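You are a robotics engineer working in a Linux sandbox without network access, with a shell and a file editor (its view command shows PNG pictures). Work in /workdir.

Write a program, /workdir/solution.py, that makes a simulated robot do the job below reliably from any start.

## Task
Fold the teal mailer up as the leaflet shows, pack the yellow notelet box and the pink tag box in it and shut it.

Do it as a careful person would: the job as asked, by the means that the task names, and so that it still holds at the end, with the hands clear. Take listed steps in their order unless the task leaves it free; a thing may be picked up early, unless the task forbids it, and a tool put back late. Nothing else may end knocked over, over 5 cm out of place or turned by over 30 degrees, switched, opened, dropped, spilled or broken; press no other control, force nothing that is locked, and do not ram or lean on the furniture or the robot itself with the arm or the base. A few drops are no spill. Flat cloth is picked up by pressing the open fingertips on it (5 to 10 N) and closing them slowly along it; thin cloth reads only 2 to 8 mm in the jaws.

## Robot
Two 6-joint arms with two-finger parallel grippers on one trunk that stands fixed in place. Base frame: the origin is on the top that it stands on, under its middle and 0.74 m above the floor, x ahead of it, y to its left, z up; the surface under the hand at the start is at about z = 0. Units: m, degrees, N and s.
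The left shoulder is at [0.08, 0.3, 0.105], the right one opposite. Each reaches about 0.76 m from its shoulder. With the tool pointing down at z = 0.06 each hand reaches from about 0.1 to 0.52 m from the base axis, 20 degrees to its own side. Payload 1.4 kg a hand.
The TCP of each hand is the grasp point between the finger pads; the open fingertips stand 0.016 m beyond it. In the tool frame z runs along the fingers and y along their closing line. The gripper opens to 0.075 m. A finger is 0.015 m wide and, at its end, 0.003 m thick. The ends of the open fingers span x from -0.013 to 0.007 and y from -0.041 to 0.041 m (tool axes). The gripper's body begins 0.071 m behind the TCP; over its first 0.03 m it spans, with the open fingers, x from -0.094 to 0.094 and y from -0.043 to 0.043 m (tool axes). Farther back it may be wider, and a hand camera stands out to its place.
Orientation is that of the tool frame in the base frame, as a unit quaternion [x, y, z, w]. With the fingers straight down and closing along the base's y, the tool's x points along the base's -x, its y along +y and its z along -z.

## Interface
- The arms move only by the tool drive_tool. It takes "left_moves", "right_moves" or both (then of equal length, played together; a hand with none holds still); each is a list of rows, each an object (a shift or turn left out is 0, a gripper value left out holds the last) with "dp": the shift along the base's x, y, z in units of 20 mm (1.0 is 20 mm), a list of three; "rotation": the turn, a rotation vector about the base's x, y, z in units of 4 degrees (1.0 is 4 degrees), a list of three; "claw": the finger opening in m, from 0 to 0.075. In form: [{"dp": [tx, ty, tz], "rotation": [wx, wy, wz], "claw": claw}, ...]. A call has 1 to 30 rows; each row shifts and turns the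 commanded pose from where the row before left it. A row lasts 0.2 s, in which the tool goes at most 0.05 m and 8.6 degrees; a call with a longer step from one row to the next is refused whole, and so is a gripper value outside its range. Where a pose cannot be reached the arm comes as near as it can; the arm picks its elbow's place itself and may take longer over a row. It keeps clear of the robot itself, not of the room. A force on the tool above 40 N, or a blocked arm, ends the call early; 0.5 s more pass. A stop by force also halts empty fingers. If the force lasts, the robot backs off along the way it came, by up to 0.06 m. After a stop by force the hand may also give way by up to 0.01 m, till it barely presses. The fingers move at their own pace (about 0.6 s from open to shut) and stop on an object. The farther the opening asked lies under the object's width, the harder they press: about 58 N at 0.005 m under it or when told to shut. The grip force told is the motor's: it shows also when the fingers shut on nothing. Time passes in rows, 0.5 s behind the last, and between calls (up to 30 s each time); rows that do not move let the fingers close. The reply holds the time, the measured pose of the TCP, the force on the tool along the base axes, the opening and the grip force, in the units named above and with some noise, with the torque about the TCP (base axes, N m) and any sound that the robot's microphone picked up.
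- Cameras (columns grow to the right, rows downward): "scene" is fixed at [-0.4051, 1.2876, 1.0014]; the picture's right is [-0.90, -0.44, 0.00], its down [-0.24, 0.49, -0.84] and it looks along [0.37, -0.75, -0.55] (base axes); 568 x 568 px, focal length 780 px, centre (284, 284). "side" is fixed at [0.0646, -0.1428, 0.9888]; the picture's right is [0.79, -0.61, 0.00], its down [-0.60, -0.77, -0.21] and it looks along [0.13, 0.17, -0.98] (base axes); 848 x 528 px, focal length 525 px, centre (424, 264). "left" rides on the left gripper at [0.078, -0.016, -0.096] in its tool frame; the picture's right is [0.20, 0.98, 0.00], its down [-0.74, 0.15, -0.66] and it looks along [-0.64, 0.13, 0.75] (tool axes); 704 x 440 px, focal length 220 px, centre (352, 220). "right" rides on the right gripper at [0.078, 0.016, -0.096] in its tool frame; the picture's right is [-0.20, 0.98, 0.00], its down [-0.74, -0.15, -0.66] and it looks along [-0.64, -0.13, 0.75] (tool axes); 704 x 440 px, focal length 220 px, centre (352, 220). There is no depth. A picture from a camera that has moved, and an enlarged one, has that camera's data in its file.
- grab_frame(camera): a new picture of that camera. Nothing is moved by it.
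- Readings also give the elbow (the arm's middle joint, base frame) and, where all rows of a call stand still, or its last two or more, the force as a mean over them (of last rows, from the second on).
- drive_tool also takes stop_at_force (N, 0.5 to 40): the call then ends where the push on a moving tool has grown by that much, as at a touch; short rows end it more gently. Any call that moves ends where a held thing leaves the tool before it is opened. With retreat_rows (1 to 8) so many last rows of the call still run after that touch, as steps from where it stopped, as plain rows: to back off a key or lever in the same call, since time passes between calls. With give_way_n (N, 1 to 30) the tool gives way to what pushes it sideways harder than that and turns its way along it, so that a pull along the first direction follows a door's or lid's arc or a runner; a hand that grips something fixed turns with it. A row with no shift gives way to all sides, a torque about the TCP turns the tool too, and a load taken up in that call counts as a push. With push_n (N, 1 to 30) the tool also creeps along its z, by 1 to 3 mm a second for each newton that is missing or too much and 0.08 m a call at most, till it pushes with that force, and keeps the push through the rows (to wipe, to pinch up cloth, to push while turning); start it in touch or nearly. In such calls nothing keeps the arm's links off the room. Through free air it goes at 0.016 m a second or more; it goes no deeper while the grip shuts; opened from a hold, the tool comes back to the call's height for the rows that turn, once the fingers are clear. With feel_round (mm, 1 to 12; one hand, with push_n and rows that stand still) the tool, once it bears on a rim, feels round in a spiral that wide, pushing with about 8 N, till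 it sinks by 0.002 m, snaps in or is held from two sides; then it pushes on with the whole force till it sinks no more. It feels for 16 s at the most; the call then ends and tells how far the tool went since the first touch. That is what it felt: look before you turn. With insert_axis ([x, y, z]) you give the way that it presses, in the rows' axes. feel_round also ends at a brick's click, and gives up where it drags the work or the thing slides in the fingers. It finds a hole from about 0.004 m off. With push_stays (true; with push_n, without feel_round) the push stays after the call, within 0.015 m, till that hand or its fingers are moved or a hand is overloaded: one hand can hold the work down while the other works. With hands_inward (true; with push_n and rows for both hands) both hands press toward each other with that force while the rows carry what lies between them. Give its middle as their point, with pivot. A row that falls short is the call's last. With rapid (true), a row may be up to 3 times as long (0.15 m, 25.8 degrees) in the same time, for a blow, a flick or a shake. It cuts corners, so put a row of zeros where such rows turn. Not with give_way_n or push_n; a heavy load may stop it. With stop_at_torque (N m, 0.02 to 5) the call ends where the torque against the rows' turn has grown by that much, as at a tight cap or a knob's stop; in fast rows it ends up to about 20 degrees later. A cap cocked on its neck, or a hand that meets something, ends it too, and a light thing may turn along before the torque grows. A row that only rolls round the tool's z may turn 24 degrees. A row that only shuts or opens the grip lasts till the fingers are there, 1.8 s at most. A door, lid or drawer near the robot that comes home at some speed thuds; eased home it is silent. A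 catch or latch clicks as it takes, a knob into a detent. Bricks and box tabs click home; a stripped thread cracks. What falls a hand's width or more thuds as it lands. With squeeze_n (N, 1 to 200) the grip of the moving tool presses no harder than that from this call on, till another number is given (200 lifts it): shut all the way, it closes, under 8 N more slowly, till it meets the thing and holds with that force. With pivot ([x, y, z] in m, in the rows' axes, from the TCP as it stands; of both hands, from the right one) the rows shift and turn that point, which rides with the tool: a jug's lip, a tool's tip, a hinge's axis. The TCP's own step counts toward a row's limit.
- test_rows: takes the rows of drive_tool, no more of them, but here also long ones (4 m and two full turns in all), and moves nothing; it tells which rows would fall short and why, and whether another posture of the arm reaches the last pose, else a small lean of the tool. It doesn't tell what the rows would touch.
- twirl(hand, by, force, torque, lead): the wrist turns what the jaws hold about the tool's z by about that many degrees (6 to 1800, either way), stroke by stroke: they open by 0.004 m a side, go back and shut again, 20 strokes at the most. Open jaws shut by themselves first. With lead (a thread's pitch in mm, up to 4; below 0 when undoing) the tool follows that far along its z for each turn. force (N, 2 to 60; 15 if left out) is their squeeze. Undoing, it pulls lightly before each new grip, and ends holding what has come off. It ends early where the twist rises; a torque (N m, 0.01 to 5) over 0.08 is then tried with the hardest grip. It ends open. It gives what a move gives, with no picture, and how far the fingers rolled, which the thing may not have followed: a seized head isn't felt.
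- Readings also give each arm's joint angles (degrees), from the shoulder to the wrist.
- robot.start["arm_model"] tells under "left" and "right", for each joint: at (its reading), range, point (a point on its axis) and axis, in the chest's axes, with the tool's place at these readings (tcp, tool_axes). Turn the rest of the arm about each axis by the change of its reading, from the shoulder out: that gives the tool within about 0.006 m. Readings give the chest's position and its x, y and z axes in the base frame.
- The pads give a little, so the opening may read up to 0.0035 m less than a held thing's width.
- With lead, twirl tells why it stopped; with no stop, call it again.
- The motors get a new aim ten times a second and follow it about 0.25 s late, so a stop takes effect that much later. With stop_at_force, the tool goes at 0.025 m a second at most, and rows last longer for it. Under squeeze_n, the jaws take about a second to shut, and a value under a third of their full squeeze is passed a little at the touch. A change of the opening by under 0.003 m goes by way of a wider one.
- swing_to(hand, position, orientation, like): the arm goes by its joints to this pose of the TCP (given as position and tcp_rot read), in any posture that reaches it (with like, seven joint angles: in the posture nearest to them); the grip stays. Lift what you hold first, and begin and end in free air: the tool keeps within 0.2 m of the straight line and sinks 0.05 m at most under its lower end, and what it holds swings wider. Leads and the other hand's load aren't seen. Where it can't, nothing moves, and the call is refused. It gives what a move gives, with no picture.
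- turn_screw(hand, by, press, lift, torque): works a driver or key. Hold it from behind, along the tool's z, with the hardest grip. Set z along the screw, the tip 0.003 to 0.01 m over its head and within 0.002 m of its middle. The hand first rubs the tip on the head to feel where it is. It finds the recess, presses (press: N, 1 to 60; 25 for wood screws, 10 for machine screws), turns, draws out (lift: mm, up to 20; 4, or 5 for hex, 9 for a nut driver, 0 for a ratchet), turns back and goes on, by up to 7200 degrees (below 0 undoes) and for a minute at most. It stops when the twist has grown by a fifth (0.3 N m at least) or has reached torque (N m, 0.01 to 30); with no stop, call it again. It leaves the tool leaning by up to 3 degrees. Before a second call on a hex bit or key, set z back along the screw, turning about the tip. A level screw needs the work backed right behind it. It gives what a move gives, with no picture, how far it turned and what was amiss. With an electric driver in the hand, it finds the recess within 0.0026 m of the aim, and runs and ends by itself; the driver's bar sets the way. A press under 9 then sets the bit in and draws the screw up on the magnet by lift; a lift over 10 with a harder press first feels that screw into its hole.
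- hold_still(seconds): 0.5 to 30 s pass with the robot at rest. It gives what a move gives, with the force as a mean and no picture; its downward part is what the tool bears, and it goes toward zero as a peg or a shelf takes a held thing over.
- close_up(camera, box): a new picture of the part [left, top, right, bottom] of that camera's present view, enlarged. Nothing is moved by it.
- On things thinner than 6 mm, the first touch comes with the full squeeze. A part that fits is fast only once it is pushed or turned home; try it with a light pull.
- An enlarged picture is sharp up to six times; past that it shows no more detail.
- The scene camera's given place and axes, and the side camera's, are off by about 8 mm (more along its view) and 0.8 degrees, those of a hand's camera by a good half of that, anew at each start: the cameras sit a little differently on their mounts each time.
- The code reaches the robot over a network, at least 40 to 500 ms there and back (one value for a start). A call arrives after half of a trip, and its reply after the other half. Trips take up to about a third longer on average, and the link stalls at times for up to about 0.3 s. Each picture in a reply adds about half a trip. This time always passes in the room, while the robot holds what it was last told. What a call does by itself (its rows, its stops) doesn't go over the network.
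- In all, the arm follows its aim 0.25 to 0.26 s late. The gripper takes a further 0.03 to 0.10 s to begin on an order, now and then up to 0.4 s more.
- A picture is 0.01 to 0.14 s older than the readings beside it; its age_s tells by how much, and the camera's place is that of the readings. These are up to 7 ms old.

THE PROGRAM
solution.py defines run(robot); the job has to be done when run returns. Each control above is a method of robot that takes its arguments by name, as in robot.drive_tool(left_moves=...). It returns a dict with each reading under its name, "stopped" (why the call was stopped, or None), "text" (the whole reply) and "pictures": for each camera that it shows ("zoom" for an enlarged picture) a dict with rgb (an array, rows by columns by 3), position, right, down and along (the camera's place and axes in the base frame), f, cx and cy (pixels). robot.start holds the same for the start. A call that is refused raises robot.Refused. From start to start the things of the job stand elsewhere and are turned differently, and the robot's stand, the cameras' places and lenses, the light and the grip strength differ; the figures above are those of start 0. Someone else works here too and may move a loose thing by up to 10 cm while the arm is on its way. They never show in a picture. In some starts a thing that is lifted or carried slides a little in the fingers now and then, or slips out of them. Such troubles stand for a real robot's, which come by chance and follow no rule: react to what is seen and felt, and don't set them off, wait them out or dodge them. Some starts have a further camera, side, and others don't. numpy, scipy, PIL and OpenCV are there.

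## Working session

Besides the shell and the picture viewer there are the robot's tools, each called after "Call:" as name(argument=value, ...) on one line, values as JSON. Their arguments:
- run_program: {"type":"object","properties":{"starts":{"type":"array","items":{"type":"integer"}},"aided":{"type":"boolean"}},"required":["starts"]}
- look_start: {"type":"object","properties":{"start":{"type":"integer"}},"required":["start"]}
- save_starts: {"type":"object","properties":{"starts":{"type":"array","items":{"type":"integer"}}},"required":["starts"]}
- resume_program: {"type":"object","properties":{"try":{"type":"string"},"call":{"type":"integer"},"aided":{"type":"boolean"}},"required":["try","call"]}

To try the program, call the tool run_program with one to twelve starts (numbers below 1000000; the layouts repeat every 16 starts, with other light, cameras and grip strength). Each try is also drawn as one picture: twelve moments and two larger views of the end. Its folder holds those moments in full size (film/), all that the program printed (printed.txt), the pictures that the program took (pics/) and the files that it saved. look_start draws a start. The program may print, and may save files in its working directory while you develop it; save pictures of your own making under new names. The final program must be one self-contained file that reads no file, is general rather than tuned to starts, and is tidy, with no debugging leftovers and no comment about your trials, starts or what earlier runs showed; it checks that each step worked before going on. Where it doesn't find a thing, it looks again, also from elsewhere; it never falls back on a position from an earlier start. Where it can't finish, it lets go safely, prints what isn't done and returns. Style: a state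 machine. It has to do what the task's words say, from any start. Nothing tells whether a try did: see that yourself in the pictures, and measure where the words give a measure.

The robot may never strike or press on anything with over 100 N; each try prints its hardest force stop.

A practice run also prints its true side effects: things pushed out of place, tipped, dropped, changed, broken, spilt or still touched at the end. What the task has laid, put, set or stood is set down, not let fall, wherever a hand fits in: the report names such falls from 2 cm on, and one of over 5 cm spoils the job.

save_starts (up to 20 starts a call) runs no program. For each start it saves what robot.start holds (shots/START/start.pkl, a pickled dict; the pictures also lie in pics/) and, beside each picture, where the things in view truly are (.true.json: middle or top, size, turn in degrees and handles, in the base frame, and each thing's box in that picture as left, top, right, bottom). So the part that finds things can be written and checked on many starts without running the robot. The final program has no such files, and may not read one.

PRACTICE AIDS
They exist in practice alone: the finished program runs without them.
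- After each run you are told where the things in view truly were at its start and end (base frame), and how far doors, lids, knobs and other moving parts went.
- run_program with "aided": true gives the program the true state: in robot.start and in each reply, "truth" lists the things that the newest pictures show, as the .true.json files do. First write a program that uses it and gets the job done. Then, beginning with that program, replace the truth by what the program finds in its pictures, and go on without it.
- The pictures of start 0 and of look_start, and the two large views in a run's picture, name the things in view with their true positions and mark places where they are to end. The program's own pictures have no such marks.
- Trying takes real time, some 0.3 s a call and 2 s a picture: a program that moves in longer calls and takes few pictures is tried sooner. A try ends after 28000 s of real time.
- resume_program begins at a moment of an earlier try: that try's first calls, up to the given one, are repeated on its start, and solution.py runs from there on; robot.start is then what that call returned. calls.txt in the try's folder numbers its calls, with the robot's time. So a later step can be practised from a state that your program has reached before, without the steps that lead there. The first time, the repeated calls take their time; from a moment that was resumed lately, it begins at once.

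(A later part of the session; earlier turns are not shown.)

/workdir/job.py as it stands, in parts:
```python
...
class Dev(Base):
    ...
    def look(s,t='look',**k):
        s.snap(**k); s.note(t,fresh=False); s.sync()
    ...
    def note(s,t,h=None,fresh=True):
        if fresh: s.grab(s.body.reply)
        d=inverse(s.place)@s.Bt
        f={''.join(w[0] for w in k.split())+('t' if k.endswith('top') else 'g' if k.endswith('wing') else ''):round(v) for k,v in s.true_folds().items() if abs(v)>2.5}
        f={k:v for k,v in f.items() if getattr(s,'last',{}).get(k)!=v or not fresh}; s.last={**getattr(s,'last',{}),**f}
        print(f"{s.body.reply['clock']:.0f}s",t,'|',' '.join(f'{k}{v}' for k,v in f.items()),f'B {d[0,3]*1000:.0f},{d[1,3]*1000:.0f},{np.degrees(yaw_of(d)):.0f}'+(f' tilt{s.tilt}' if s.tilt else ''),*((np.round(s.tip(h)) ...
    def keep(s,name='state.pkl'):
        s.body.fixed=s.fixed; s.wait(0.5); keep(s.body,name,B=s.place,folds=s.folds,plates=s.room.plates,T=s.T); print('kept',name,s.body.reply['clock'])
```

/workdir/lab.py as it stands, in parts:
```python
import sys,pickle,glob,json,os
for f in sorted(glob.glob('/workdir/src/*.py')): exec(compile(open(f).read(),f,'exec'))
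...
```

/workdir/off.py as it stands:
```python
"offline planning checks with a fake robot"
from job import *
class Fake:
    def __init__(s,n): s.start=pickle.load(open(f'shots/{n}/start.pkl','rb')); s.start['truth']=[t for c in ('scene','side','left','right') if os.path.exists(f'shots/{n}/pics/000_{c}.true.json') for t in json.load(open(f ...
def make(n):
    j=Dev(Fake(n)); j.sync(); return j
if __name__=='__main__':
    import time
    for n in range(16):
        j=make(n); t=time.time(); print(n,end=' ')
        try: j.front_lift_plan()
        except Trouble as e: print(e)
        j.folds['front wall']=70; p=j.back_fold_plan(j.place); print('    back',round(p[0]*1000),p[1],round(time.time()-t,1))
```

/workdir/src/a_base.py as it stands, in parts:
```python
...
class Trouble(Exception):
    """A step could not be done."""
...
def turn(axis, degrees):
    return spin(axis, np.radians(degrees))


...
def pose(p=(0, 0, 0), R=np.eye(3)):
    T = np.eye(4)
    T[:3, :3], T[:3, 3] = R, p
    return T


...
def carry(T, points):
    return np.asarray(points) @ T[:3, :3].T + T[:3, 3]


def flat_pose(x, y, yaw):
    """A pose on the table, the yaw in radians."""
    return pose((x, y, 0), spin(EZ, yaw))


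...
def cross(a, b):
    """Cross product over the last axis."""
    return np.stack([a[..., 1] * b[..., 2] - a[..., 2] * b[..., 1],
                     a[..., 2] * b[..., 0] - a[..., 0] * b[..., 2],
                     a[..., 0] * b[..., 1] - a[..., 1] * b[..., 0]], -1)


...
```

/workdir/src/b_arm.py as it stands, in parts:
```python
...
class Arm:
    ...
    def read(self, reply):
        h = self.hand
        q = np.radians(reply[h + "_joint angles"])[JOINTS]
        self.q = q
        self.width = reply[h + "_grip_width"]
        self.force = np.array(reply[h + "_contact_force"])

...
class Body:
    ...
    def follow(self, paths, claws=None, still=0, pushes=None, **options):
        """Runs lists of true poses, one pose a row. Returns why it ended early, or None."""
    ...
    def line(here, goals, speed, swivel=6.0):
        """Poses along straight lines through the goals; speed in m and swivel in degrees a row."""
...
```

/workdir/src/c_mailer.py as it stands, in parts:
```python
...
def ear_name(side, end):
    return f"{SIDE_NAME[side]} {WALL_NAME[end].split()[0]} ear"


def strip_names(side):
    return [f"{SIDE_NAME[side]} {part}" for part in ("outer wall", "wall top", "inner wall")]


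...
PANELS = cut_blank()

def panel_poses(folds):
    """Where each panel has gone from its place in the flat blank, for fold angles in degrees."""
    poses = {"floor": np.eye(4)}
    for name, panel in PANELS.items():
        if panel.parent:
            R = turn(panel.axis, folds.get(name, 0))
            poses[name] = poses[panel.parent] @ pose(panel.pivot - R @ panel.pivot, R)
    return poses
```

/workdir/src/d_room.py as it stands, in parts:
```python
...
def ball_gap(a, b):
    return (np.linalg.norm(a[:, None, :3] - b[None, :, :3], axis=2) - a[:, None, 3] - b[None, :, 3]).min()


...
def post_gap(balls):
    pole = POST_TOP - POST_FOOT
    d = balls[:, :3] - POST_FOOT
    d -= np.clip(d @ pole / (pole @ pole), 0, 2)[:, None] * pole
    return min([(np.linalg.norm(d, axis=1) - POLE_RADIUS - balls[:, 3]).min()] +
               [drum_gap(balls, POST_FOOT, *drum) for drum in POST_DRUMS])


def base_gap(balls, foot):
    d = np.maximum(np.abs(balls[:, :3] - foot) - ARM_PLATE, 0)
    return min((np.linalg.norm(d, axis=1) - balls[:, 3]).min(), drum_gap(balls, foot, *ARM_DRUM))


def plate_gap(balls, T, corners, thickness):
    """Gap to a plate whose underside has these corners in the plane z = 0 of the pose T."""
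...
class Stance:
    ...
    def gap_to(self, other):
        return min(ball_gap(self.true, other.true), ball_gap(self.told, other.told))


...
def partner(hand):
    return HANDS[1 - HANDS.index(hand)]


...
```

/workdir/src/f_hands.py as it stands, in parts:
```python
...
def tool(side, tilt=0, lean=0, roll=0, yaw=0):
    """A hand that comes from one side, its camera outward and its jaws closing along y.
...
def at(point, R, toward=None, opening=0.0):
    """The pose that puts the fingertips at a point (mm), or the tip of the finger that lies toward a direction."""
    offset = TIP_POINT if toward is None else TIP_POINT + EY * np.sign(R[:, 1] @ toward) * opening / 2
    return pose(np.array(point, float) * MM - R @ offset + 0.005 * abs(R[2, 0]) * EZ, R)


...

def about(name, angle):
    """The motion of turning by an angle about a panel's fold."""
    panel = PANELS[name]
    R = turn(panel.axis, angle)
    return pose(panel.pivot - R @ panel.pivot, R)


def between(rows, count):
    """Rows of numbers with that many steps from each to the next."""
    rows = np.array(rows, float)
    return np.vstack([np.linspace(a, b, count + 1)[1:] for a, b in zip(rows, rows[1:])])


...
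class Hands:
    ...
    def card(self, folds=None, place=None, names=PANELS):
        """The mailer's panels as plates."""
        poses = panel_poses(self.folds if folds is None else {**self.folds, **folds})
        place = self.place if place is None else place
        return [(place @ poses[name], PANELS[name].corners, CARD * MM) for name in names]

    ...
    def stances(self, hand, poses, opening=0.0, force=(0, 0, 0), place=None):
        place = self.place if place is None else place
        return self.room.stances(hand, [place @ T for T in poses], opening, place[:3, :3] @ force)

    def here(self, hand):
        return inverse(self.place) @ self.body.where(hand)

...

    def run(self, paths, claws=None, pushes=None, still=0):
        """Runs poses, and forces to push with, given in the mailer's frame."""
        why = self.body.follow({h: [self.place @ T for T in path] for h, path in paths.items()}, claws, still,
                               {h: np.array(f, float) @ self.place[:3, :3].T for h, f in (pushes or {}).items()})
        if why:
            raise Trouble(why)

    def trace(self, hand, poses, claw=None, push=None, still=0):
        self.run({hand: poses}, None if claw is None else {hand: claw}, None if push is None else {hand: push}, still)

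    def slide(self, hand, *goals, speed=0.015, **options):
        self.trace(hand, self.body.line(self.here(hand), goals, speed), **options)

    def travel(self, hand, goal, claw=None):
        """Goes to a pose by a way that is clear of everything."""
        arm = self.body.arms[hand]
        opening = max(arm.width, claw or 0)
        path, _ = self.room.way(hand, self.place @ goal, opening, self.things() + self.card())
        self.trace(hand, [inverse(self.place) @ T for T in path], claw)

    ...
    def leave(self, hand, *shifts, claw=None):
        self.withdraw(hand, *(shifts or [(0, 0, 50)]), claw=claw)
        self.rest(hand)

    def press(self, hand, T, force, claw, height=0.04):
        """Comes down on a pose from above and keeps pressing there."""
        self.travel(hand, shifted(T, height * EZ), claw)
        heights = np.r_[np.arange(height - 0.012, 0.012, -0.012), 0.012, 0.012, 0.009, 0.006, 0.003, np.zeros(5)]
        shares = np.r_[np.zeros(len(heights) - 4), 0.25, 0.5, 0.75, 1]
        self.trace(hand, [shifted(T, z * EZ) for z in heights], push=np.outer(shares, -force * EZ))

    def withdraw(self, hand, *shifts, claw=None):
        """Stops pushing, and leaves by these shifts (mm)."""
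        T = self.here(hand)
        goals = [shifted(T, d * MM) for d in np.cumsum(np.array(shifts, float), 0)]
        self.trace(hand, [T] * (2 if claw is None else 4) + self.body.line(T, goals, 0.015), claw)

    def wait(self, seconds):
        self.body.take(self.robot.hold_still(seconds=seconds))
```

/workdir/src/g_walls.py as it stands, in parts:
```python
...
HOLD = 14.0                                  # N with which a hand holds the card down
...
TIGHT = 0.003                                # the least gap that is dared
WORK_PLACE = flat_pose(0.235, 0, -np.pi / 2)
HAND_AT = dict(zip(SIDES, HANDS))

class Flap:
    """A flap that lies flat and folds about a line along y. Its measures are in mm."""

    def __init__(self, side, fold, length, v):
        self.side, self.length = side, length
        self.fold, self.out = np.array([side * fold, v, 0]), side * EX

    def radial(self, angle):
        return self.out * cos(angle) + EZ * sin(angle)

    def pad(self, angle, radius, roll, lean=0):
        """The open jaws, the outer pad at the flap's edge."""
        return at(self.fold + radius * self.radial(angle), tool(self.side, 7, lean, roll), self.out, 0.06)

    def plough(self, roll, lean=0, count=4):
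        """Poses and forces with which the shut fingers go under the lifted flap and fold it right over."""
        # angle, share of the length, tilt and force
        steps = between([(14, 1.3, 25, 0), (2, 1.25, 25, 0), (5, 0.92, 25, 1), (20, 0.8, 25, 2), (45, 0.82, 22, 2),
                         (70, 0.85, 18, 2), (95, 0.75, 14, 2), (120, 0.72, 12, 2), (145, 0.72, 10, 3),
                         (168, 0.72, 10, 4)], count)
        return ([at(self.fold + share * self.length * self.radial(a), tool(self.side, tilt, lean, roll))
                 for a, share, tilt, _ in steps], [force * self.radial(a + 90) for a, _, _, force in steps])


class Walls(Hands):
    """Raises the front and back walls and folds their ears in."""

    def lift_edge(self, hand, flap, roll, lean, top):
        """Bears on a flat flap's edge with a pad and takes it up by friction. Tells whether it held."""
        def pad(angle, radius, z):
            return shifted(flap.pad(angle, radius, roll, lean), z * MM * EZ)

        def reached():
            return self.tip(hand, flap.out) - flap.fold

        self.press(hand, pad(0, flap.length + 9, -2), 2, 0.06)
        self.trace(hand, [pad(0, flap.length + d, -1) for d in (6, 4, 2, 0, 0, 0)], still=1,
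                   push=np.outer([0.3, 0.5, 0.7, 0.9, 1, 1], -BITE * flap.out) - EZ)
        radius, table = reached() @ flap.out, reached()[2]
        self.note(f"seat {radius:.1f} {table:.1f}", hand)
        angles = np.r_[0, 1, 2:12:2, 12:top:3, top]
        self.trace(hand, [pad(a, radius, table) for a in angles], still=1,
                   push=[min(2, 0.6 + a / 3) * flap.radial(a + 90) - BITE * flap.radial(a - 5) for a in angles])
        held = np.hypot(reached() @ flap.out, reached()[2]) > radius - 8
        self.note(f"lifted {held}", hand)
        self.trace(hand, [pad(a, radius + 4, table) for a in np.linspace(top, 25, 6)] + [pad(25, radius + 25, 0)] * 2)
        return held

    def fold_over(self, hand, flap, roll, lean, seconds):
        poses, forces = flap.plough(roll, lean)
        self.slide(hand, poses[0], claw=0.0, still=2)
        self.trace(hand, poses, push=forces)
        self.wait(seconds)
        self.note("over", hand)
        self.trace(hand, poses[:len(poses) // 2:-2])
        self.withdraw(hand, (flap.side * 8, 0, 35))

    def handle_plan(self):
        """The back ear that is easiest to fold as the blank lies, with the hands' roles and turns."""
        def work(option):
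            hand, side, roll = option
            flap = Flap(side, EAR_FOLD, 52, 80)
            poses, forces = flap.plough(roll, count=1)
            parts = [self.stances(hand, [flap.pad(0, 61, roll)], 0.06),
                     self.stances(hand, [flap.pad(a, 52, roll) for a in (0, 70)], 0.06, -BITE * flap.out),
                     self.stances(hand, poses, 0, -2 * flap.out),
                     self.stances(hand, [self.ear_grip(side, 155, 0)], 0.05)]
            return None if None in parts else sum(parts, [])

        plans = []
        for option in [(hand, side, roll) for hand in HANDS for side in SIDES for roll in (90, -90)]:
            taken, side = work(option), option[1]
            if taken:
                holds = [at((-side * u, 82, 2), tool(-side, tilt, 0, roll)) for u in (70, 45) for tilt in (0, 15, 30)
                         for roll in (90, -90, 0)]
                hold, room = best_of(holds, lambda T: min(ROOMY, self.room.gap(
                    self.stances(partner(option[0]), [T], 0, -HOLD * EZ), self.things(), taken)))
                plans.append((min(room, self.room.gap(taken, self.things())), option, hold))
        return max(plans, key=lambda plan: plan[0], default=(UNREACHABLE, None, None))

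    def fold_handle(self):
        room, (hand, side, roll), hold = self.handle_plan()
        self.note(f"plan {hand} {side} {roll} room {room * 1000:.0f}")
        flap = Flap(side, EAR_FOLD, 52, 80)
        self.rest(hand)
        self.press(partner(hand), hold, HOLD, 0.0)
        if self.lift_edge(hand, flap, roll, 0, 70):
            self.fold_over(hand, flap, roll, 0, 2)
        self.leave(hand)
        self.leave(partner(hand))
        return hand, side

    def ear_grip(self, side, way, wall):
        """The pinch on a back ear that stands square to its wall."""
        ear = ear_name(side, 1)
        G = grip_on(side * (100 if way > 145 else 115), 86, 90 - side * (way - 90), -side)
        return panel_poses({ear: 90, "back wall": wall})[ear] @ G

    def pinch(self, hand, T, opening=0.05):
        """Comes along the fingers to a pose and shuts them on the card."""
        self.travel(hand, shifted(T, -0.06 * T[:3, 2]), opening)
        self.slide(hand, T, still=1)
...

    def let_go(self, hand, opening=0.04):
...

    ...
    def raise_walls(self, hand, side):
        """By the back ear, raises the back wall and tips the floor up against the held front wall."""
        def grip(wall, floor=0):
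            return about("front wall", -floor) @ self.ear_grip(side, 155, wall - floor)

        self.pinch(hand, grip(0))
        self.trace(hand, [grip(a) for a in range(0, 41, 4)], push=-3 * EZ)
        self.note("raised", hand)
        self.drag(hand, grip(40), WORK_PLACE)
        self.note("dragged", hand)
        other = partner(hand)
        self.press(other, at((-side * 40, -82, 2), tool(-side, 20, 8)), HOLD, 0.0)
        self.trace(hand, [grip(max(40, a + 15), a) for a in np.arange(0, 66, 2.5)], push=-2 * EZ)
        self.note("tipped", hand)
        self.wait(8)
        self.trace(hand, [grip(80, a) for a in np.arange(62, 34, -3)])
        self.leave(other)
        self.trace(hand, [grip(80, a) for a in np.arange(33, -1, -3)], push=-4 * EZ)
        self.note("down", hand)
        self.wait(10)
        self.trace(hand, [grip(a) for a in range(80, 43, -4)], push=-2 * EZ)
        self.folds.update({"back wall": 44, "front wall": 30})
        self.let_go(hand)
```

View /workdir/runs/036_start6/film.png

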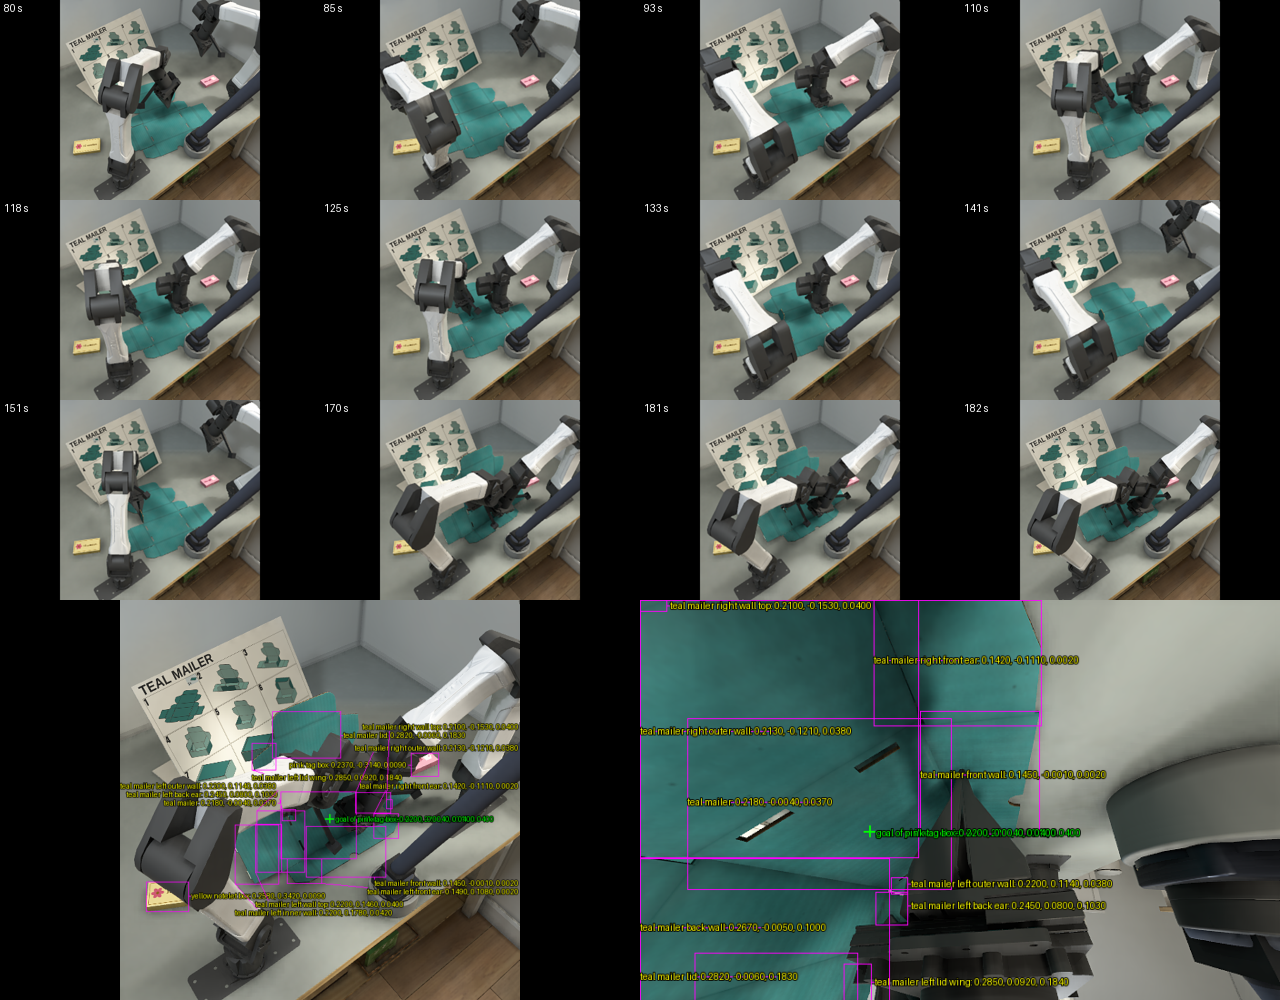

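```bash
cd /workdir
cat > d7.py <<'E'
from off import *
import itertools
j=make(6); j.place=WORK_PLACE; j.room.plates={}
j.folds.update({'back wall':45,'left back ear':95,'right back ear':95,'front wall':33})
def front(side,u,tilt,roll,count=1):
    steps=between([(14,1.3,25),(5,1.2,25),(8,.85,25),(25,.8,25),(50,.82,25),(75,.8,20),(100,.75,15),(125,.72,10),(152,.72,10)],count)
    return [at(np.array([side*u,-56.5,0])+58*s*(-EY*cos(a)+EZ*sin(a)),tool(side,tilt,l,roll)) for a,s,l in steps]
side=1
back=j.card(names=['back wall','lid','tuck flap','left back ear','right back ear','left lid wing','right lid wing'])
res=[]
for u,tilt,roll in itertools.product((20,40,60),(0,15,30),(0,45,-45,90,-90)):
    S=j.stances('right',front(side,u,tilt,roll),0,(0,2,0))
    g=j.room.gap(S,back)
    if g>0.005: res.append((u,tilt,roll,S,g)); print(u,tilt,roll,round(g*1000),end='; ')
print()
H=[]
for u,v,lean,tilt,roll in itertools.product((15,30,),(22,32),(-15,0,10),(0,10,20,30),(90,-90,0)):
    pass
for u,v,lean,tilt,roll,op in [(u,v,l,t,r,op) for u in (15,35) for v in (22,32) for l in (-15,0,15) for t in (0,) for r in (90,-90) for op in (0.06,)]+[(u,v,0,t,0,op) for u in (40,60) for v,op in ((25,.04),(20,.05)) for t in (0,15,30,40)]:
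    S=j.stances('left',[at((-u,v,3),tool(-1,tilt,lean,roll))],op,-14*EZ)
    g=j.room.gap(S,back)
    if g>0.002:
        b=max(res,key=lambda r:min(r[4],j.room.gap(S,(),r[3])))
        print((u,v,lean,tilt,roll,op),round(g*1000),b[:3],round(1000*j.room.gap(S,(),b[3])),[ (r[:3],round(1000*j.room.gap(S,(),r[3]))) for r in res if r[0]==20 and j.room.gap(S,(),r[3])>0.008])
E
python d7.py
```

```text
20 15 45 7; 20 30 45 21; 40 0 45 6; 40 15 45 16; 40 30 45 28; 60 0 45 14; 60 15 45 29; 60 30 45 8; 60 30 90 16; 
(15, 22, 0, 0, 90, 0.06) 10 (60, 30, 90) 24 []
(15, 22, 15, 0, 90, 0.06) 18 (60, 30, 90) 16 []
(15, 22, 15, 0, -90, 0.06) 16 (60, 30, 90) 9 []
(15, 32, 0, 0, 90, 0.06) 3 (60, 30, 90) 29 []
(15, 32, 15, 0, 90, 0.06) 16 (60, 30, 90) 16 []
(15, 32, 15, 0, -90, 0.06) 11 (60, 30, 90) 10 []
(35, 22, 15, 0, -90, 0.06) 11 (60, 30, 90) 12 []
(35, 32, 15, 0, -90, 0.06) 4 (60, 30, 90) 6 []
(40, 25, 0, 0, 0, 0.04) 5 (60, 30, 90) -7 []
(40, 25, 0, 15, 0, 0.04) 6 (60, 30, 90) 40 []
(40, 20, 0, 0, 0, 0.05) 5 (60, 30, 90) -8 []
(40, 20, 0, 15, 0, 0.05) 6 (60, 30, 90) 39 []
(60, 25, 0, 0, 0, 0.04) 5 (60, 30, 90) 14 []
(60, 20, 0, 0, 0, 0.05) 5 (60, 30, 90) 13 []
```

```bash
cd /workdir && cat >> off.py <<'E'
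def terms(j,S,plates=(),others=()):
    if S is None: return 'unreach'
    d=dict(slack=min(s.slack for s in S)*1e-3,table=min((s.true[FINGERS:,2]-s.true[FINGERS:,3]).min() for s in S),post=min(post_gap(b) for s in S for b in (s.true,s.told)),
      base=min(base_gap(b[:HAND],s.arm.foot*m) for s in S for b in (s.true,s.told) for m in (1,np.array([1,-1,1]))),upper=min(ball_gap(s.told[:HAND],s.told[UPPER_ARM])-.01 for s in S))
    if len(plates): d['card']=min(plate_gap(np.vstack([s.true for s in S]),*p) for p in plates)
    if others: d['arm']=min(s.gap_to(o) for s in S for o in others)
    return ' '.join(f'{k}{v*1000:.0f}' for k,v in d.items() if v<0.02) or 'ok'
E
cat > d7.py <<'E'
from off import *
import itertools
j=make(6); j.room.plates={}
j.folds.update({'back wall':45,'left back ear':95,'right back ear':95,'front wall':33})
def front(side,u,tilt,roll,count=1,L=20):
    steps=between([(30,1.3,L),(15,1.2,L),(20,.85,L),(50,.82,L),(75,.8,L),(100,.78,15),(125,.78,15),(152,.78,15)],count)
    return [at(np.array([side*u,-56.5,0])+58*s*(-EY*cos(a)+EZ*sin(a)),tool(side,tilt,l,roll)) for a,s,l in steps]
for x in (0.235,0.27):
  j.place=flat_pose(x,0,-np.pi/2)
  back=j.card(names=['back wall','lid','tuck flap','left back ear','right back ear','left lid wing','right lid wing'])
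  H=[(o,j.stances('left',[at((-o[0],o[1],3),tool(-1,*o[2:5]))],o[5],-14*EZ)) for o in [(15,27,0,10,90,.06),(30,27,15,10,90,.0),(40,15,20,10,0,.06),(20,15,35,10,0,.06)]]
  print(x,[terms(j,S,back) for o,S in H])
  for u,tilt,roll in itertools.product((35,65),(0,20,35),(0,-30,-90)):
    S=j.stances('right',front(1,u,tilt,roll),0,(0,2,0))
    print(u,tilt,roll,terms(j,S,back),'|',[round(1000*min(s.gap_to(h[0]) for s in S)) for o,h in H] if S else '')
E
python d7.py
```

```text
0.235 ['card14', 'card9', 'card10', 'card11']
35 0 0 post3 | [-26, -24, -45, -27]
35 0 -30 post-13 | [-20, -20, -23, -16]
35 0 -90 slack13 post-39 | [-25, 15, -15, -18]
35 20 0 post7 | [-18, 5, -19, -13]
35 20 -30 post-25 | [-18, 2, -8, -7]
35 20 -90 slack4 post-13 | [7, 50, 10, 14]
35 35 0 post13 base2 | [0, 32, -5, -3]
35 35 -30 post-10 base16 | [-6, 31, 1, 8]
35 35 -90 slack-2 post-2 | [14, 68, 29, 39]
65 0 0 post3 | [-25, -9, -25, -16]
65 0 -30 post-21 | [-21, -7, -15, -18]
65 0 -90 slack11 post-31 | [1, 45, 5, 8]
65 20 0 post12 | [-3, 30, -13, -5]
65 20 -30 post-9 | [-11, 31, 7, 10]
65 20 -90 slack1 post10 | [36, 80, 38, 44]
65 35 0 slack19 base-8 | [20, 59, 16, 23]
65 35 -30 slack17 post12 base10 | [18, 60, 28, 33]
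65 35 -90 slack-6 | [39, 95, 55, 67]
0.27 ['card14', 'card9', 'card10', 'card11']
35 0 0 ok | [-26, -24, -47, -27]
35 0 -30 post7 | [-20, -20, -26, -16]
35 0 -90 slack6 post-13 | [-25, 15, -15, -18]
35 20 0 ok | [-18, 5, -19, -13]
35 20 -30 post-1 | [-18, 2, -8, -7]
35 20 -90 slack-3 post1 | [7, 50, 10, 14]
35 35 0 base4 | [0, 32, -5, -3]
35 35 -30 post11 | [-6, 31, 1, 8]
35 35 -90 slack-9 post12 | [11, 67, 29, 39]
65 0 0 ok | [-25, -9, -24, -16]
65 0 -30 post2 | [-21, -7, -15, -18]
65 0 -90 slack3 post-2 | [1, 45, 5, 8]
65 20 0 ok | [-3, 30, -13, -5]
65 20 -30 post12 | [-11, 31, 7, 10]
65 20 -90 slack-7 | [36, 80, 38, 44]
65 35 0 slack20 base-5 | [20, 59, 16, 23]
65 35 -30 slack17 | [18, 60, 28, 33]
65 35 -90 slack-14 | [37, 95, 55, 67]
```

```bash
cd /workdir && python - <<'E'
s=open('src/g_walls.py').read()
a=s.index('class Flap:'); b=s.index('class Walls')
s=s[:a]+'''class Flap:
    """A panel's fold at one place along it, as the panel that bears it stands. Its measures are in mm."""

    def __init__(self, name, along, length, folds=None):
        panel = PANELS[name]
        T = panel_poses(folds or {})[panel.parent]
        self.name, self.length = name, length
        self.out, self.up = T[:3, :3] @ np.cross(EZ, panel.axis), T[:3, 2]
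        self.side = int(np.sign(self.out[0]))
        self.fold = carry(T, panel.pivot * (1, 1, 0) + along * MM * np.abs(panel.axis)) / MM

    def radial(self, angle):
        return self.out * cos(angle) + self.up * sin(angle)

    def point(self, angle, radius):
        return self.fold + radius * self.radial(angle)

    def pad(self, angle, radius, roll):
        """The open jaws, the outer pad at the flap's edge."""
        return at(self.point(angle, radius), tool(self.side, 7, 0, roll), self.out, 0.06)

    def sweep(self, steps, orient, count=4):
        """Poses and forces of the shut fingers, from rows of angle, share of the length, force and a setting."""
        steps = between(steps, count)
        return ([at(self.point(a, share * self.length), orient(setting)) for a, share, _, setting in steps],
                [force * self.radial(a + 90) for a, _, force, _ in steps])

    def plough(self, roll, lean=0, under=0, count=4):
        """Goes under the flap's lifted edge and folds it right over."""
        return self.sweep([(14 - under, 1.3, 0, 25), (2 - under, 1.25, 0, 25), (5 - under, 0.92, 1, 25),
                           (20, 0.8, 2, 25), (45, 0.82, 2, 22), (70, 0.85, 2, 18), (95, 0.75, 2, 14),
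                           (120, 0.72, 2, 12), (145, 0.72, 3, 10), (168, 0.72, 3, 10)],
                          lambda tilt: tool(self.side, tilt, lean, roll), count)


'''+s[b:]
s=s.replace('flat_pose(0.235, 0,','flat_pose(0.25, 0,')
s=s.replace("def lift_edge(self, hand, flap, roll, lean, top)","def lift_edge(self, hand, flap, roll, top)").replace("flap.pad(angle, radius, roll, lean), z","flap.pad(angle, radius, roll), z")
s=s.replace("Flap(side, EAR_FOLD, 52, 80)","Flap(ear_name(side, 1), 80, 52)").replace("self.lift_edge(hand, flap, roll, 0, 70)","self.lift_edge(hand, flap, roll, 70)")
a=s.index('    def fold_over'); b=s.index('    def handle_plan')
s=s[:a]+'''    def fold_over(self, hand, flap, sweep, seconds):
        """Pushes a flap over, holds it there and lets it spring back."""
        poses, forces = sweep
        self.trace(hand, poses, push=forces)
        self.wait(seconds)
        self.note("over", hand)
        self.trace(hand, poses[:len(poses) // 2:-2])

'''+s[b:]
s=s.replace('''            self.fold_over(hand, flap, roll, 0, 2)
        self.leave(hand)
''','''            sweep = flap.plough(roll)
            self.slide(hand, sweep[0][0], claw=0.0, still=2)
            self.fold_over(hand, flap, sweep, 1)
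        self.leave(hand, (side * 8, 0, 35))
''')
a=s.index('        other = partner(hand)\n        self.press(other')
s=s[:a]+'''        other = partner(hand)
        self.trace(hand, [grip(a) for a in (37, 34, 31, 30)], push=-4 * EZ)
        self.folds["back wall"] = 30
        flap = Flap(ear_name(-side, 1), 84, 52, self.folds)
        sweep = flap.plough(90, 15, 11)
        self.travel(other, sweep[0][0], 0.0)
        self.fold_over(other, flap, sweep, 1)
        self.folds[flap.name] = 95
        self.withdraw(other, (-side * 15, -20, 35))
        self.note("second ear", hand)
        self.trace(hand, [grip(a) for a in (33, 36, 40)], push=-3 * EZ)
        self.press(other, at((-side * 70, -92, 2), tool(-side, 20, 12)), HOLD, 0.0)
        self.trace(hand, [grip(max(40, a + 15), a) for a in np.arange(0, 76, 2.5)], push=-2 * EZ)
        self.note("tipped", hand)
        self.wait(12)
        self.trace(hand, [grip(a + 15 + (72 - a) * 0.8, a) for a in np.arange(72, 38, -3)])
        self.leave(other, (-side * 10, -10, 12), (-side * 60, -15, 25))
        self.trace(hand, [grip(80, a) for a in np.arange(36, -1, -3)], push=-4 * EZ)
        self.note("down", hand)
        self.wait(10)
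        self.trace(hand, [grip(a) for a in range(80, 43, -4)], push=-2 * EZ)
        self.folds.update({"back wall": 44, "front wall": 38})
        self.let_go(hand)

    def hold_floor(self, side, u, v):
        """The hand of that side stands on the floor with both fingers."""
        self.press(HAND_AT[side], at((u, v, 2), tool(side, 0, 10, 90)), 18, 0.06, 0.06)

    def crease_front(self, side):
        """Folds the front wall so far over that it stays upright."""
        hand, flap = HAND_AT[side], Flap("front wall", side * 58, 58)
        sweep = flap.sweep([(20, 1.5, 0, 22), (10, 1.25, 0, 22), (18, 0.9, 1, 22), (50, 0.85, 2, 22), (75, 0.8, 3, 20),
                            (100, 0.78, 3, 15), (125, 0.78, 4, 15), (148, 0.78, 4, 15)],
                           lambda lean: tool(side, 35, lean, -30))
        self.travel(hand, sweep[0][0], 0.0)
        self.fold_over(hand, flap, sweep, 15)
        self.folds["front wall"] = 88
        self.withdraw(hand, (0, -12, 35))

    def fold_front_ear(self, side):
        hand, flap = HAND_AT[side], Flap(ear_name(side, -1), -86, 52, self.folds)
        sweep = flap.sweep([(-45, 0.8, 0, 20), (-15, 0.7, 0, 20), (15, 0.7, 1, 20), (45, 0.7, 1, 15), (75, 0.7, 1, 10),
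                            (105, 0.7, 1, 5), (135, 0.7, 2, 0), (162, 0.7, 2, 0)],
                           lambda lean: tool(side, 15, lean, 90))
        self.travel(hand, sweep[0][0], 0.0)
        self.fold_over(hand, flap, sweep, 3)
        self.folds[flap.name] = 90
        self.withdraw(hand, (side * 12, 0, 0), (side * 10, 0, 45))

    def lift_strip(self, side):
        flap = Flap(strip_names(side)[2], 0, LINER_EDGE - LINER_FOLD + 3)
        flap.fold -= 3 * flap.out
        self.lift_edge(HAND_AT[side], flap, 90, 75)
        self.withdraw(HAND_AT[side], (0, 0, 40))
'''
open('src/g_walls.py','w').write(s)
E
cat > src/h_sides.py <<'E'


# ---------------------------------------------------------------- side walls

class Sides(Walls):
    """Rolls the side strips over the ears."""

    def hold_back_wall(self, side):
        """By its ear on this side, stands the back wall up and bears on the floor."""
        hand, wall = HAND_AT[side], self.folds["back wall"]
        self.pinch(hand, self.ear_grip(side, 135, wall))
        angles = np.r_[np.arange(wall, 92, 3), 92, 92, 92]
        self.trace(hand, [self.ear_grip(side, 135, a) for a in angles],
                   push=np.outer(np.interp(angles, (wall, 85, 92), (3, 5, 10)), -EZ))
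        self.folds["back wall"] = 91

    def roll_path(self, side, count=4):
        """Poses, openings and forces with which one finger rolls the strip over and the other comes to back it."""
        outer, top, inner = strip_names(side)
        poses, claws = [], []
        # the outer wall's angle, the curl, the way out along the inner wall, the tilt and the opening
        for angle, curl, reach, tilt, claw in between(
                [(0, 20, 235, 28, 0), (0, 2, 225, 28, 0), (0, 4, 195, 28, 0), (15, 20, 190, 28, 0), (40, 30, 192, 28, 0),
                 (65, 40, 194, 28, 10), (88, 55, 192, 28, 50), (92, 90, 190, 28, 60), (92, 115, 189, 26, 52),
                 (92, 140, 189, 18, 38), (91, 160, 190, 8, 26), (90, 172, 191, 0, 18)], count):
            T = panel_poses({outer: angle, top: curl / 2, inner: curl / 2})[inner]
            point = carry(T, np.array([side * reach, 5, 0]) * MM) / MM
            lean = np.interp(angle, (15, 65), (5, 35))
            poses.append(at(point, tool(side, tilt, lean, 90), -side * EX, claw * MM))
            claws.append(claw * MM)
        return poses, claws

    def roll_strip(self, side):
        hand = HAND_AT[side]
        poses, claws = self.roll_path(side)
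        self.travel(hand, poses[0], 0.0)
        for k in range(0, len(poses), 4 if DEV else 100):
            self.trace(hand, poses[k:k + 4], claws[k:k + 4])
            self.note(f"roll {k}", hand)
        T = at((side * 85, 5, 20), tool(side, 0, 35, 90))
        self.trace(hand, [T] * 5, np.linspace(0.016, 0, 5), still=3)
        self.note(f"shut {self.body.arms[hand].width}", hand)
E
cat > d7.py <<'E'
from off import *
j=make(6); j.room.plates={}; j.place=WORK_PLACE
W=lambda n:[k for k in PANELS if any(w in k for w in n)]
for side in (-1,):
  G=HAND_AT[side]; O=partner(G)
  grip=lambda wall,floor=0: about("front wall",-floor)@j.ear_grip(side,155,wall-floor)
  j.folds.update({'back wall':30,ear_name(side,1):90})
  S=j.stances(G,[grip(30)]); P=j.stances(O,Flap(ear_name(-side,1),84,52,j.folds).plough(90,15,11,1)[0]); print('ear2',terms(j,P,j.card(names=W(['lid','tuck'])),S))
  H=j.stances(O,[at((-side*70,-92,2),tool(-side,20,12))],0,-14*EZ); print('hold',terms(j,H))
  for a in (0,30,60,75,85):
    f={'back wall':max(40,a+15)-a,ear_name(-side,1):95}; pl=j.card(f,j.place@about('front wall',-a),W(['lid','tuck','back','floor','outer','inner']))
    print(a,terms(j,j.stances(G,[grip(max(40,a+15),a)]),(),H),'|',terms(j,H,pl),'post',round(1000*min(plate_gap(np.array([np.r_[POST_FOOT+t*(POST_TOP-POST_FOOT),.03] for t in np.linspace(0,1,20)]),*p) for p in pl)))
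j.folds.update({'back wall':91,'front wall':88,**{ear_name(s,e):90 for s in SIDES for e in ENDS}})
for side in (1,):
  H=j.stances(HAND_AT[-side],[j.ear_grip(-side,135,92)],0,-10*EZ); print('H',terms(j,H,j.card(names=W(['lid','tuck','front wall']))), terms(j,j.stances(HAND_AT[-side],[j.ear_grip(-side,135,44)],.05)))
  P,C=j.roll_path(side,1)
  for T,c in zip(P,C): print(terms(j,j.stances(HAND_AT[side],[T],c),j.card(names=W(['lid','tuck','front wall','back wall'])),H),end=' ; ')
E
sed -i 's/^import sys,pickle,glob,json,os/import sys,pickle,glob,json,os\nDEV=True/' lab.py; python d7.py
```

```text
ear2 card19
hold base5
0 ok | base5 post 192
30 ok | base5 post 191
60 ok | base5 post 191
75 slack20 | base5 card-2 post 165
85 slack-9 post5 | base5 card-14 post 146
H card17 ok
ok ; ok ; ok ; ok ; ok ; card14 ; card8 ; card3 ; card3 ; card10 ; card14 ; 
```

```bash
cd /workdir && sed -i 's/at((-side \* 70, -92, 2), tool(-side, 20, 12))/at((-side * 60, -95, 2), tool(-side, 14, 20))/' src/g_walls.py && sed -i 's/side \* reach, 5, 0/side * reach, 0, 0/; s/(5, 35))/(5, 38))/; s/at((side \* 85, 5, 20), tool(side, 0, 35, 90))/at((side * 85, 0, 20), tool(side, 0, 38, 90))/' src/h_sides.py && sed -i 's/at((-side\*70,-92,2),tool(-side,20,12))/at((-side*60,-95,2),tool(-side,14,20))/' d7.py && python d7.py; cat > solution.py <<'E'
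import sys; sys.path.insert(0,'/workdir')
from job import *
def run(robot):
  j=Dev(robot,'036_start6/s1.pkl')
  j.raise_walls('left',-1); j.look('walls'); j.keep('s2.pkl')
  j.hold_floor(-1,-15,27); j.crease_front(1); j.look('creased'); j.fold_front_ear(1); j.look('ear'); j.lift_strip(1); j.look('strip')
  j.leave('right'); j.leave('left'); j.look(); j.keep('s3.pkl')
  j.hold_floor(1,15,27); j.fold_front_ear(-1); j.look('ear'); j.lift_strip(-1); j.look('strip')
  j.leave('left'); j.leave('right'); j.look(); j.keep('s4.pkl')
E
```

```text
ear2 card19
hold post19 base7
0 ok | post19 base7 post 192
30 ok | post19 base7 post 191
60 ok | post19 base7 post 191
75 slack20 | post19 base7 card12 post 165
85 slack-9 post5 | post19 base7 card-5 post 146
H card17 ok
ok ; ok ; ok ; ok ; ok ; ok ; card10 ; card8 ; card13 ; ok ; card19 ; 
```

Call:
resume_program(try="036_start6", call=59, aided=true)

```text
start 6: the program crashed; ended at 207 s after 20 calls; force stops 0; side effects: order box left back ear is still touched; picture: runs/037_start6/film.png
truly, at the start (base frame, m): teal mailer middle [0.148, 0.029, 0.002], turned -102.0 degrees; yellow notelet box middle [0.258, 0.342, 0.009], turned -118.0 degrees; teal mailer inside top [0.152, 0.028, 0.003], turned -102.0 degrees; pink tag box middle [0.237, -0.314, 0.009], turned 84.0 degrees; teal mailer left lid wing middle [0.335, 0.09, 0.002], turned to 0.0 degrees (shut 90.0, open 0.0); teal mailer right lid wing middle [0.295, -0.102, 0.002], turned to 0.0 degrees (shut 90.0, open 0.0); teal mailer left back ear middle [0.253, 0.119, 0.002], turned to 0.0 degrees (shut 90.0, open 0.0); teal mailer left inner wall middle [0.185, 0.206, 0.002], turned to 0.0 degrees (shut 90.0, open 0.0); teal mailer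 left wall top middle [0.179, 0.175, 0.002], turned to 0.0 degrees (shut 90.0, open 0.0); teal mailer left outer wall middle [0.172, 0.144, 0.002], turned to -0.0 degrees (shut 90.0, open 0.0); teal mailer tuck flap middle [0.393, -0.022, 0.002], turned to -0.0 degrees (shut 90.0, open 0.0); teal mailer right back ear middle [0.208, -0.096, 0.002], turned to 0.0 degrees (shut 90.0, open 0.0); mailer leaflet middle [0.556, 0.011, 0.133], turned -80.0 degrees; teal mailer lid middle [0.314, -0.006, 0.002], turned to -0.0 degrees (shut 90.0, open 0.0); teal mailer right inner wall middle [0.111, -0.149, 0.002], turned to 0.0 degrees (shut 90.0, open 0.0); teal mailer back wall middle [0.232, 0.011, 0.002], turned to -0.0 degrees (shut 90.0, open 0.0)
truly, at the end (base frame, m): teal mailer middle [0.227, 0.002, 0.036], turned -94.0 degrees; yellow notelet box middle [0.258, 0.342, 0.009], turned -118.0 degrees; teal mailer inside top [0.229, 0.002, 0.04], turned -94.0 degrees; pink tag box middle [0.237, -0.314, 0.009], turned 84.0 degrees; teal mailer left back ear middle [0.257, 0.083, 0.102], turned to 93.5 degrees (shut 90.0, open 0.0); teal mailer right front ear middle [0.147, -0.103, 0.002], turned to 0.2 degrees (shut 90.0, open 0.0); teal mailer left lid wing middle [0.296, 0.096, 0.183], turned to 0.1 degrees (shut 90.0, open 0.0); teal mailer left outer wall middle [0.234, 0.119, 0.037], turned to 1.4 degrees (shut 90.0, open 0.0); teal mailer right outer wall middle [0.219, -0.115, 0.037], turned to 1.2 degrees (shut 90.0, open 0.0); teal mailer back wall middle [0.276, -0.001, 0.099], turned to 43.5 degrees (shut 90.0, open 0.0); teal mailer right wall top middle [0.216, -0.148, 0.037], turned to -0.0 degrees (shut 90.0, open 0.0); teal mailer left wall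 top middle [0.235, 0.151, 0.037], turned to -0.0 degrees (shut 90.0, open 0.0); teal mailer right inner wall middle [0.214, -0.179, 0.038], turned to -0.0 degrees (shut 90.0, open 0.0); teal mailer lid middle [0.29, -0.002, 0.182], turned to -0.2 degrees (shut 90.0, open 0.0); teal mailer left inner wall middle [0.237, 0.183, 0.038], turned to -0.0 degrees (shut 90.0, open 0.0); teal mailer front wall middle [0.153, 0.007, 0.002], turned to 36.8 degrees (shut 90.0, open 0.0)
truly, parts that move: teal mailer left lid wing turns from 90 (shut) to 0 (open) degrees: 0 at the start, 0 to 0.1 on the way, 0.1 at the end; teal mailer right lid wing turns from 90 (shut) to 0 (open) degrees: 0 at the start, 0 to 0.2 on the way, 0.1 at the end; teal mailer left back ear turns from 90 (shut) to 0 (open) degrees: 0 at the start, 0 to 172 on the way, 93.5 at the end; teal mailer left inner wall turns from 90 (shut) to 0 (open) degrees: 0 at the start, 0 to 0 on the way, -0 at the end; teal mailer left wall top turns from 90 (shut) to 0 (open) degrees: 0 at the start, 0 to 0 on the way, -0 at the end; teal mailer left outer wall turns from 90 (shut) to 0 (open) degrees: -0 at the start, -0 to 1.4 on the way, 1.4 at the end; teal mailer tuck flap turns from 90 (shut) to 0 (open) degrees: -0 at the start, -0 to -0 on the way, -0 at the end; teal mailer right back ear turns from 90 (shut) to 0 (open) degrees: 0 at the start, 0 to 172 on the way, 96.6 at the end
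149s grip 0.002 | lbe91 B 1,0,0 [-88  83  10] [2 1 0]
152s raised | lbe90 bw38 B 2,-9,1 [-87  60  27] [2 0 3]
155s dragged | bw37 B 1,-9,1 tilt2 [-90  62  30] [-1 -2  0]
169s over | lbe93 rbe172 bw27 B -14,-13,-1 [52 76 22] [ 4 -5  4]
173s second ear | rbe97 B -14,-13,-1 [-99  64  24] [-1 -2  0]
189s tipped | lbe94 row4 bw16 fw69 B -7,-52,-1 tilt70 [-93 -41 135] [-6  8 -2]
Traceback (most recent call last):
  File "solution.py", line 5, in run
    j.raise_walls('left',-1); j.look('walls'); j.keep('s2.pkl')
    ~~~~~~~~~~~~~^^^^^^^^^^^
  File "/workdir/src/g_walls.py", line 166, in raise_walls
    self.leave(other, (-side * 10, -10, 12), (-side * 60, -15, 25))
    ~~~~~~~~~~^^^^^^^^^^^^^^^^^^^^^^^^^^^^^^^^^^^^^^^^^^^^^^^^^^^^^
  File "/workdir/src/f_hands.py", line 113, in leave
    self.withdraw(hand, *(shifts or [(0, 0, 50)]), claw=claw)
    ~~~~~~~~~~~~~^^^^^^^^^^^^^^^^^^^^^^^^^^^^^^^^^^^^^^^^^^^^
  File "/workdir/src/f_hands.py", line 127, in withdraw
    self.trace(hand, [T] * (2 if claw is None else 4) + self.body.line(T, goals, 0.015), claw)
    ~~~~~~~~~~^^^^^^^^^^^^^^^^^^^^^^^^^^^^^^^^^^^^^^^^^^^^^^^^^^^^^^^^^^^^^^^^^^^^^^^^^^^^^^^^
  File "/workdir/src/f_hands.py", line 93, in trace
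    self.run({hand: poses}, None if claw is None else {hand: claw}, None if push is None else {hand: push}, still)
    ~~~~~~~~^^^^^^^^^^^^^^^^^^^^^^^^^^^^^^^^^^^^^^^^^^^^^^^^^^^^^^^^^^^^^^^^^^^^^^^^^^^^^^^^^^^^^^^^^^^^^^^^^^^^^^
  File "/workdir/src/f_hands.py", line 90, in run
    raise Trouble(why)
lab.Trouble: right hand out of reach, approached as far as the arm can: row 8 (row 8: the arm would meet the robot's body; short by 0.006 m and 0.0 degrees)
```

```bash
cd /workdir && python - <<'E'
s=open('src/c_mailer.py').read()
s=s.replace('''    """Where each panel has gone from its place in the flat blank, for fold angles in degrees."""
    poses = {"floor": np.eye(4)}
''','''    """Where each panel has gone from its place in the flat blank, for fold angles in degrees.

    The floor's own angle is that by which it is tipped up about its front edge.
    """
    poses = {"floor": about("front wall", -folds.get("floor", 0))}
''').replace('''            R = turn(panel.axis, folds.get(name, 0))
            poses[name] = poses[panel.parent] @ pose(panel.pivot - R @ panel.pivot, R)
''','''            poses[name] = poses[panel.parent] @ about(name, folds.get(name, 0))
''').replace('''def panel_poses''','''def about(name, angle):
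    """The motion of turning by an angle about a panel's fold."""
    panel = PANELS[name]
    R = turn(panel.axis, angle)
    return pose(panel.pivot - R @ panel.pivot, R)


def panel_poses''')
open('src/c_mailer.py','w').write(s)
s=open('src/f_hands.py').read()
a=s.index('def about'); b=s.index('def between'); s=s[:a]+s[b:]
s=s.replace('''    def run(self, paths, claws=None, pushes=None, still=0):
        """Runs poses, and forces to push with, given in the mailer's frame."""
        why = self.body.follow({h: [self.place @ T for T in path] for h, path in paths.items()}, claws, still,
                               {h: np.array(f, float) @ self.place[:3, :3].T for h, f in (pushes or {}).items()})
        if why:
            raise Trouble(why)

    def trace(self, hand, poses, claw=None, push=None, still=0):
        self.run({hand: poses}, None if claw is None else {hand: claw}, None if push is None else {hand: push}, still)
''','''    def run(self, paths, claws=None, pushes=None, still=0, leeway=0.0):
        """Runs poses, and forces to push with, given in the mailer's frame. It may end a leeway (m) short."""
        why = self.body.follow({h: [self.place @ T for T in path] for h, path in paths.items()}, claws, still,
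                               {h: np.array(f, float) @ self.place[:3, :3].T for h, f in (pushes or {}).items()})
        if why:
            self.note(why)
        if why and any(np.linalg.norm(gap(self.here(h), path[-1])[:3]) > leeway for h, path in paths.items()):
            raise Trouble(why)

    def trace(self, hand, poses, claw=None, push=None, **options):
        self.run({hand: poses}, None if claw is None else {hand: claw}, None if push is None else {hand: push},
                 **options)
''').replace('''self.body.line(T, goals, 0.015), claw)''','''self.body.line(T, goals, 0.015), claw, leeway=0.03)''')
open('src/f_hands.py','w').write(s)
s=open('src/g_walls.py').read()
s=s.replace("at((-side * 60, -95, 2), tool(-side, 14, 20))","at((-side * 55, -95, 2), tool(-side, 8, 20))")
s=s.replace('''        self.leave(other, (-side * 10, -10, 12), (-side * 60, -15, 25))
''','''        self.folds.update({"floor": 39, "front wall": 39, "back wall": 41})
        self.leave(other, (0, -12, 35))
''').replace('''{"back wall": 44, "front wall": 38}''','''{"floor": 0, "back wall": 44}''')
s=s.replace('''        self.note("second ear", hand)
''','''        self.note("second ear", hand)
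        self.keep("s1b.pkl")
''')
open('src/g_walls.py','w').write(s)
E
```

```text
(no output)
```

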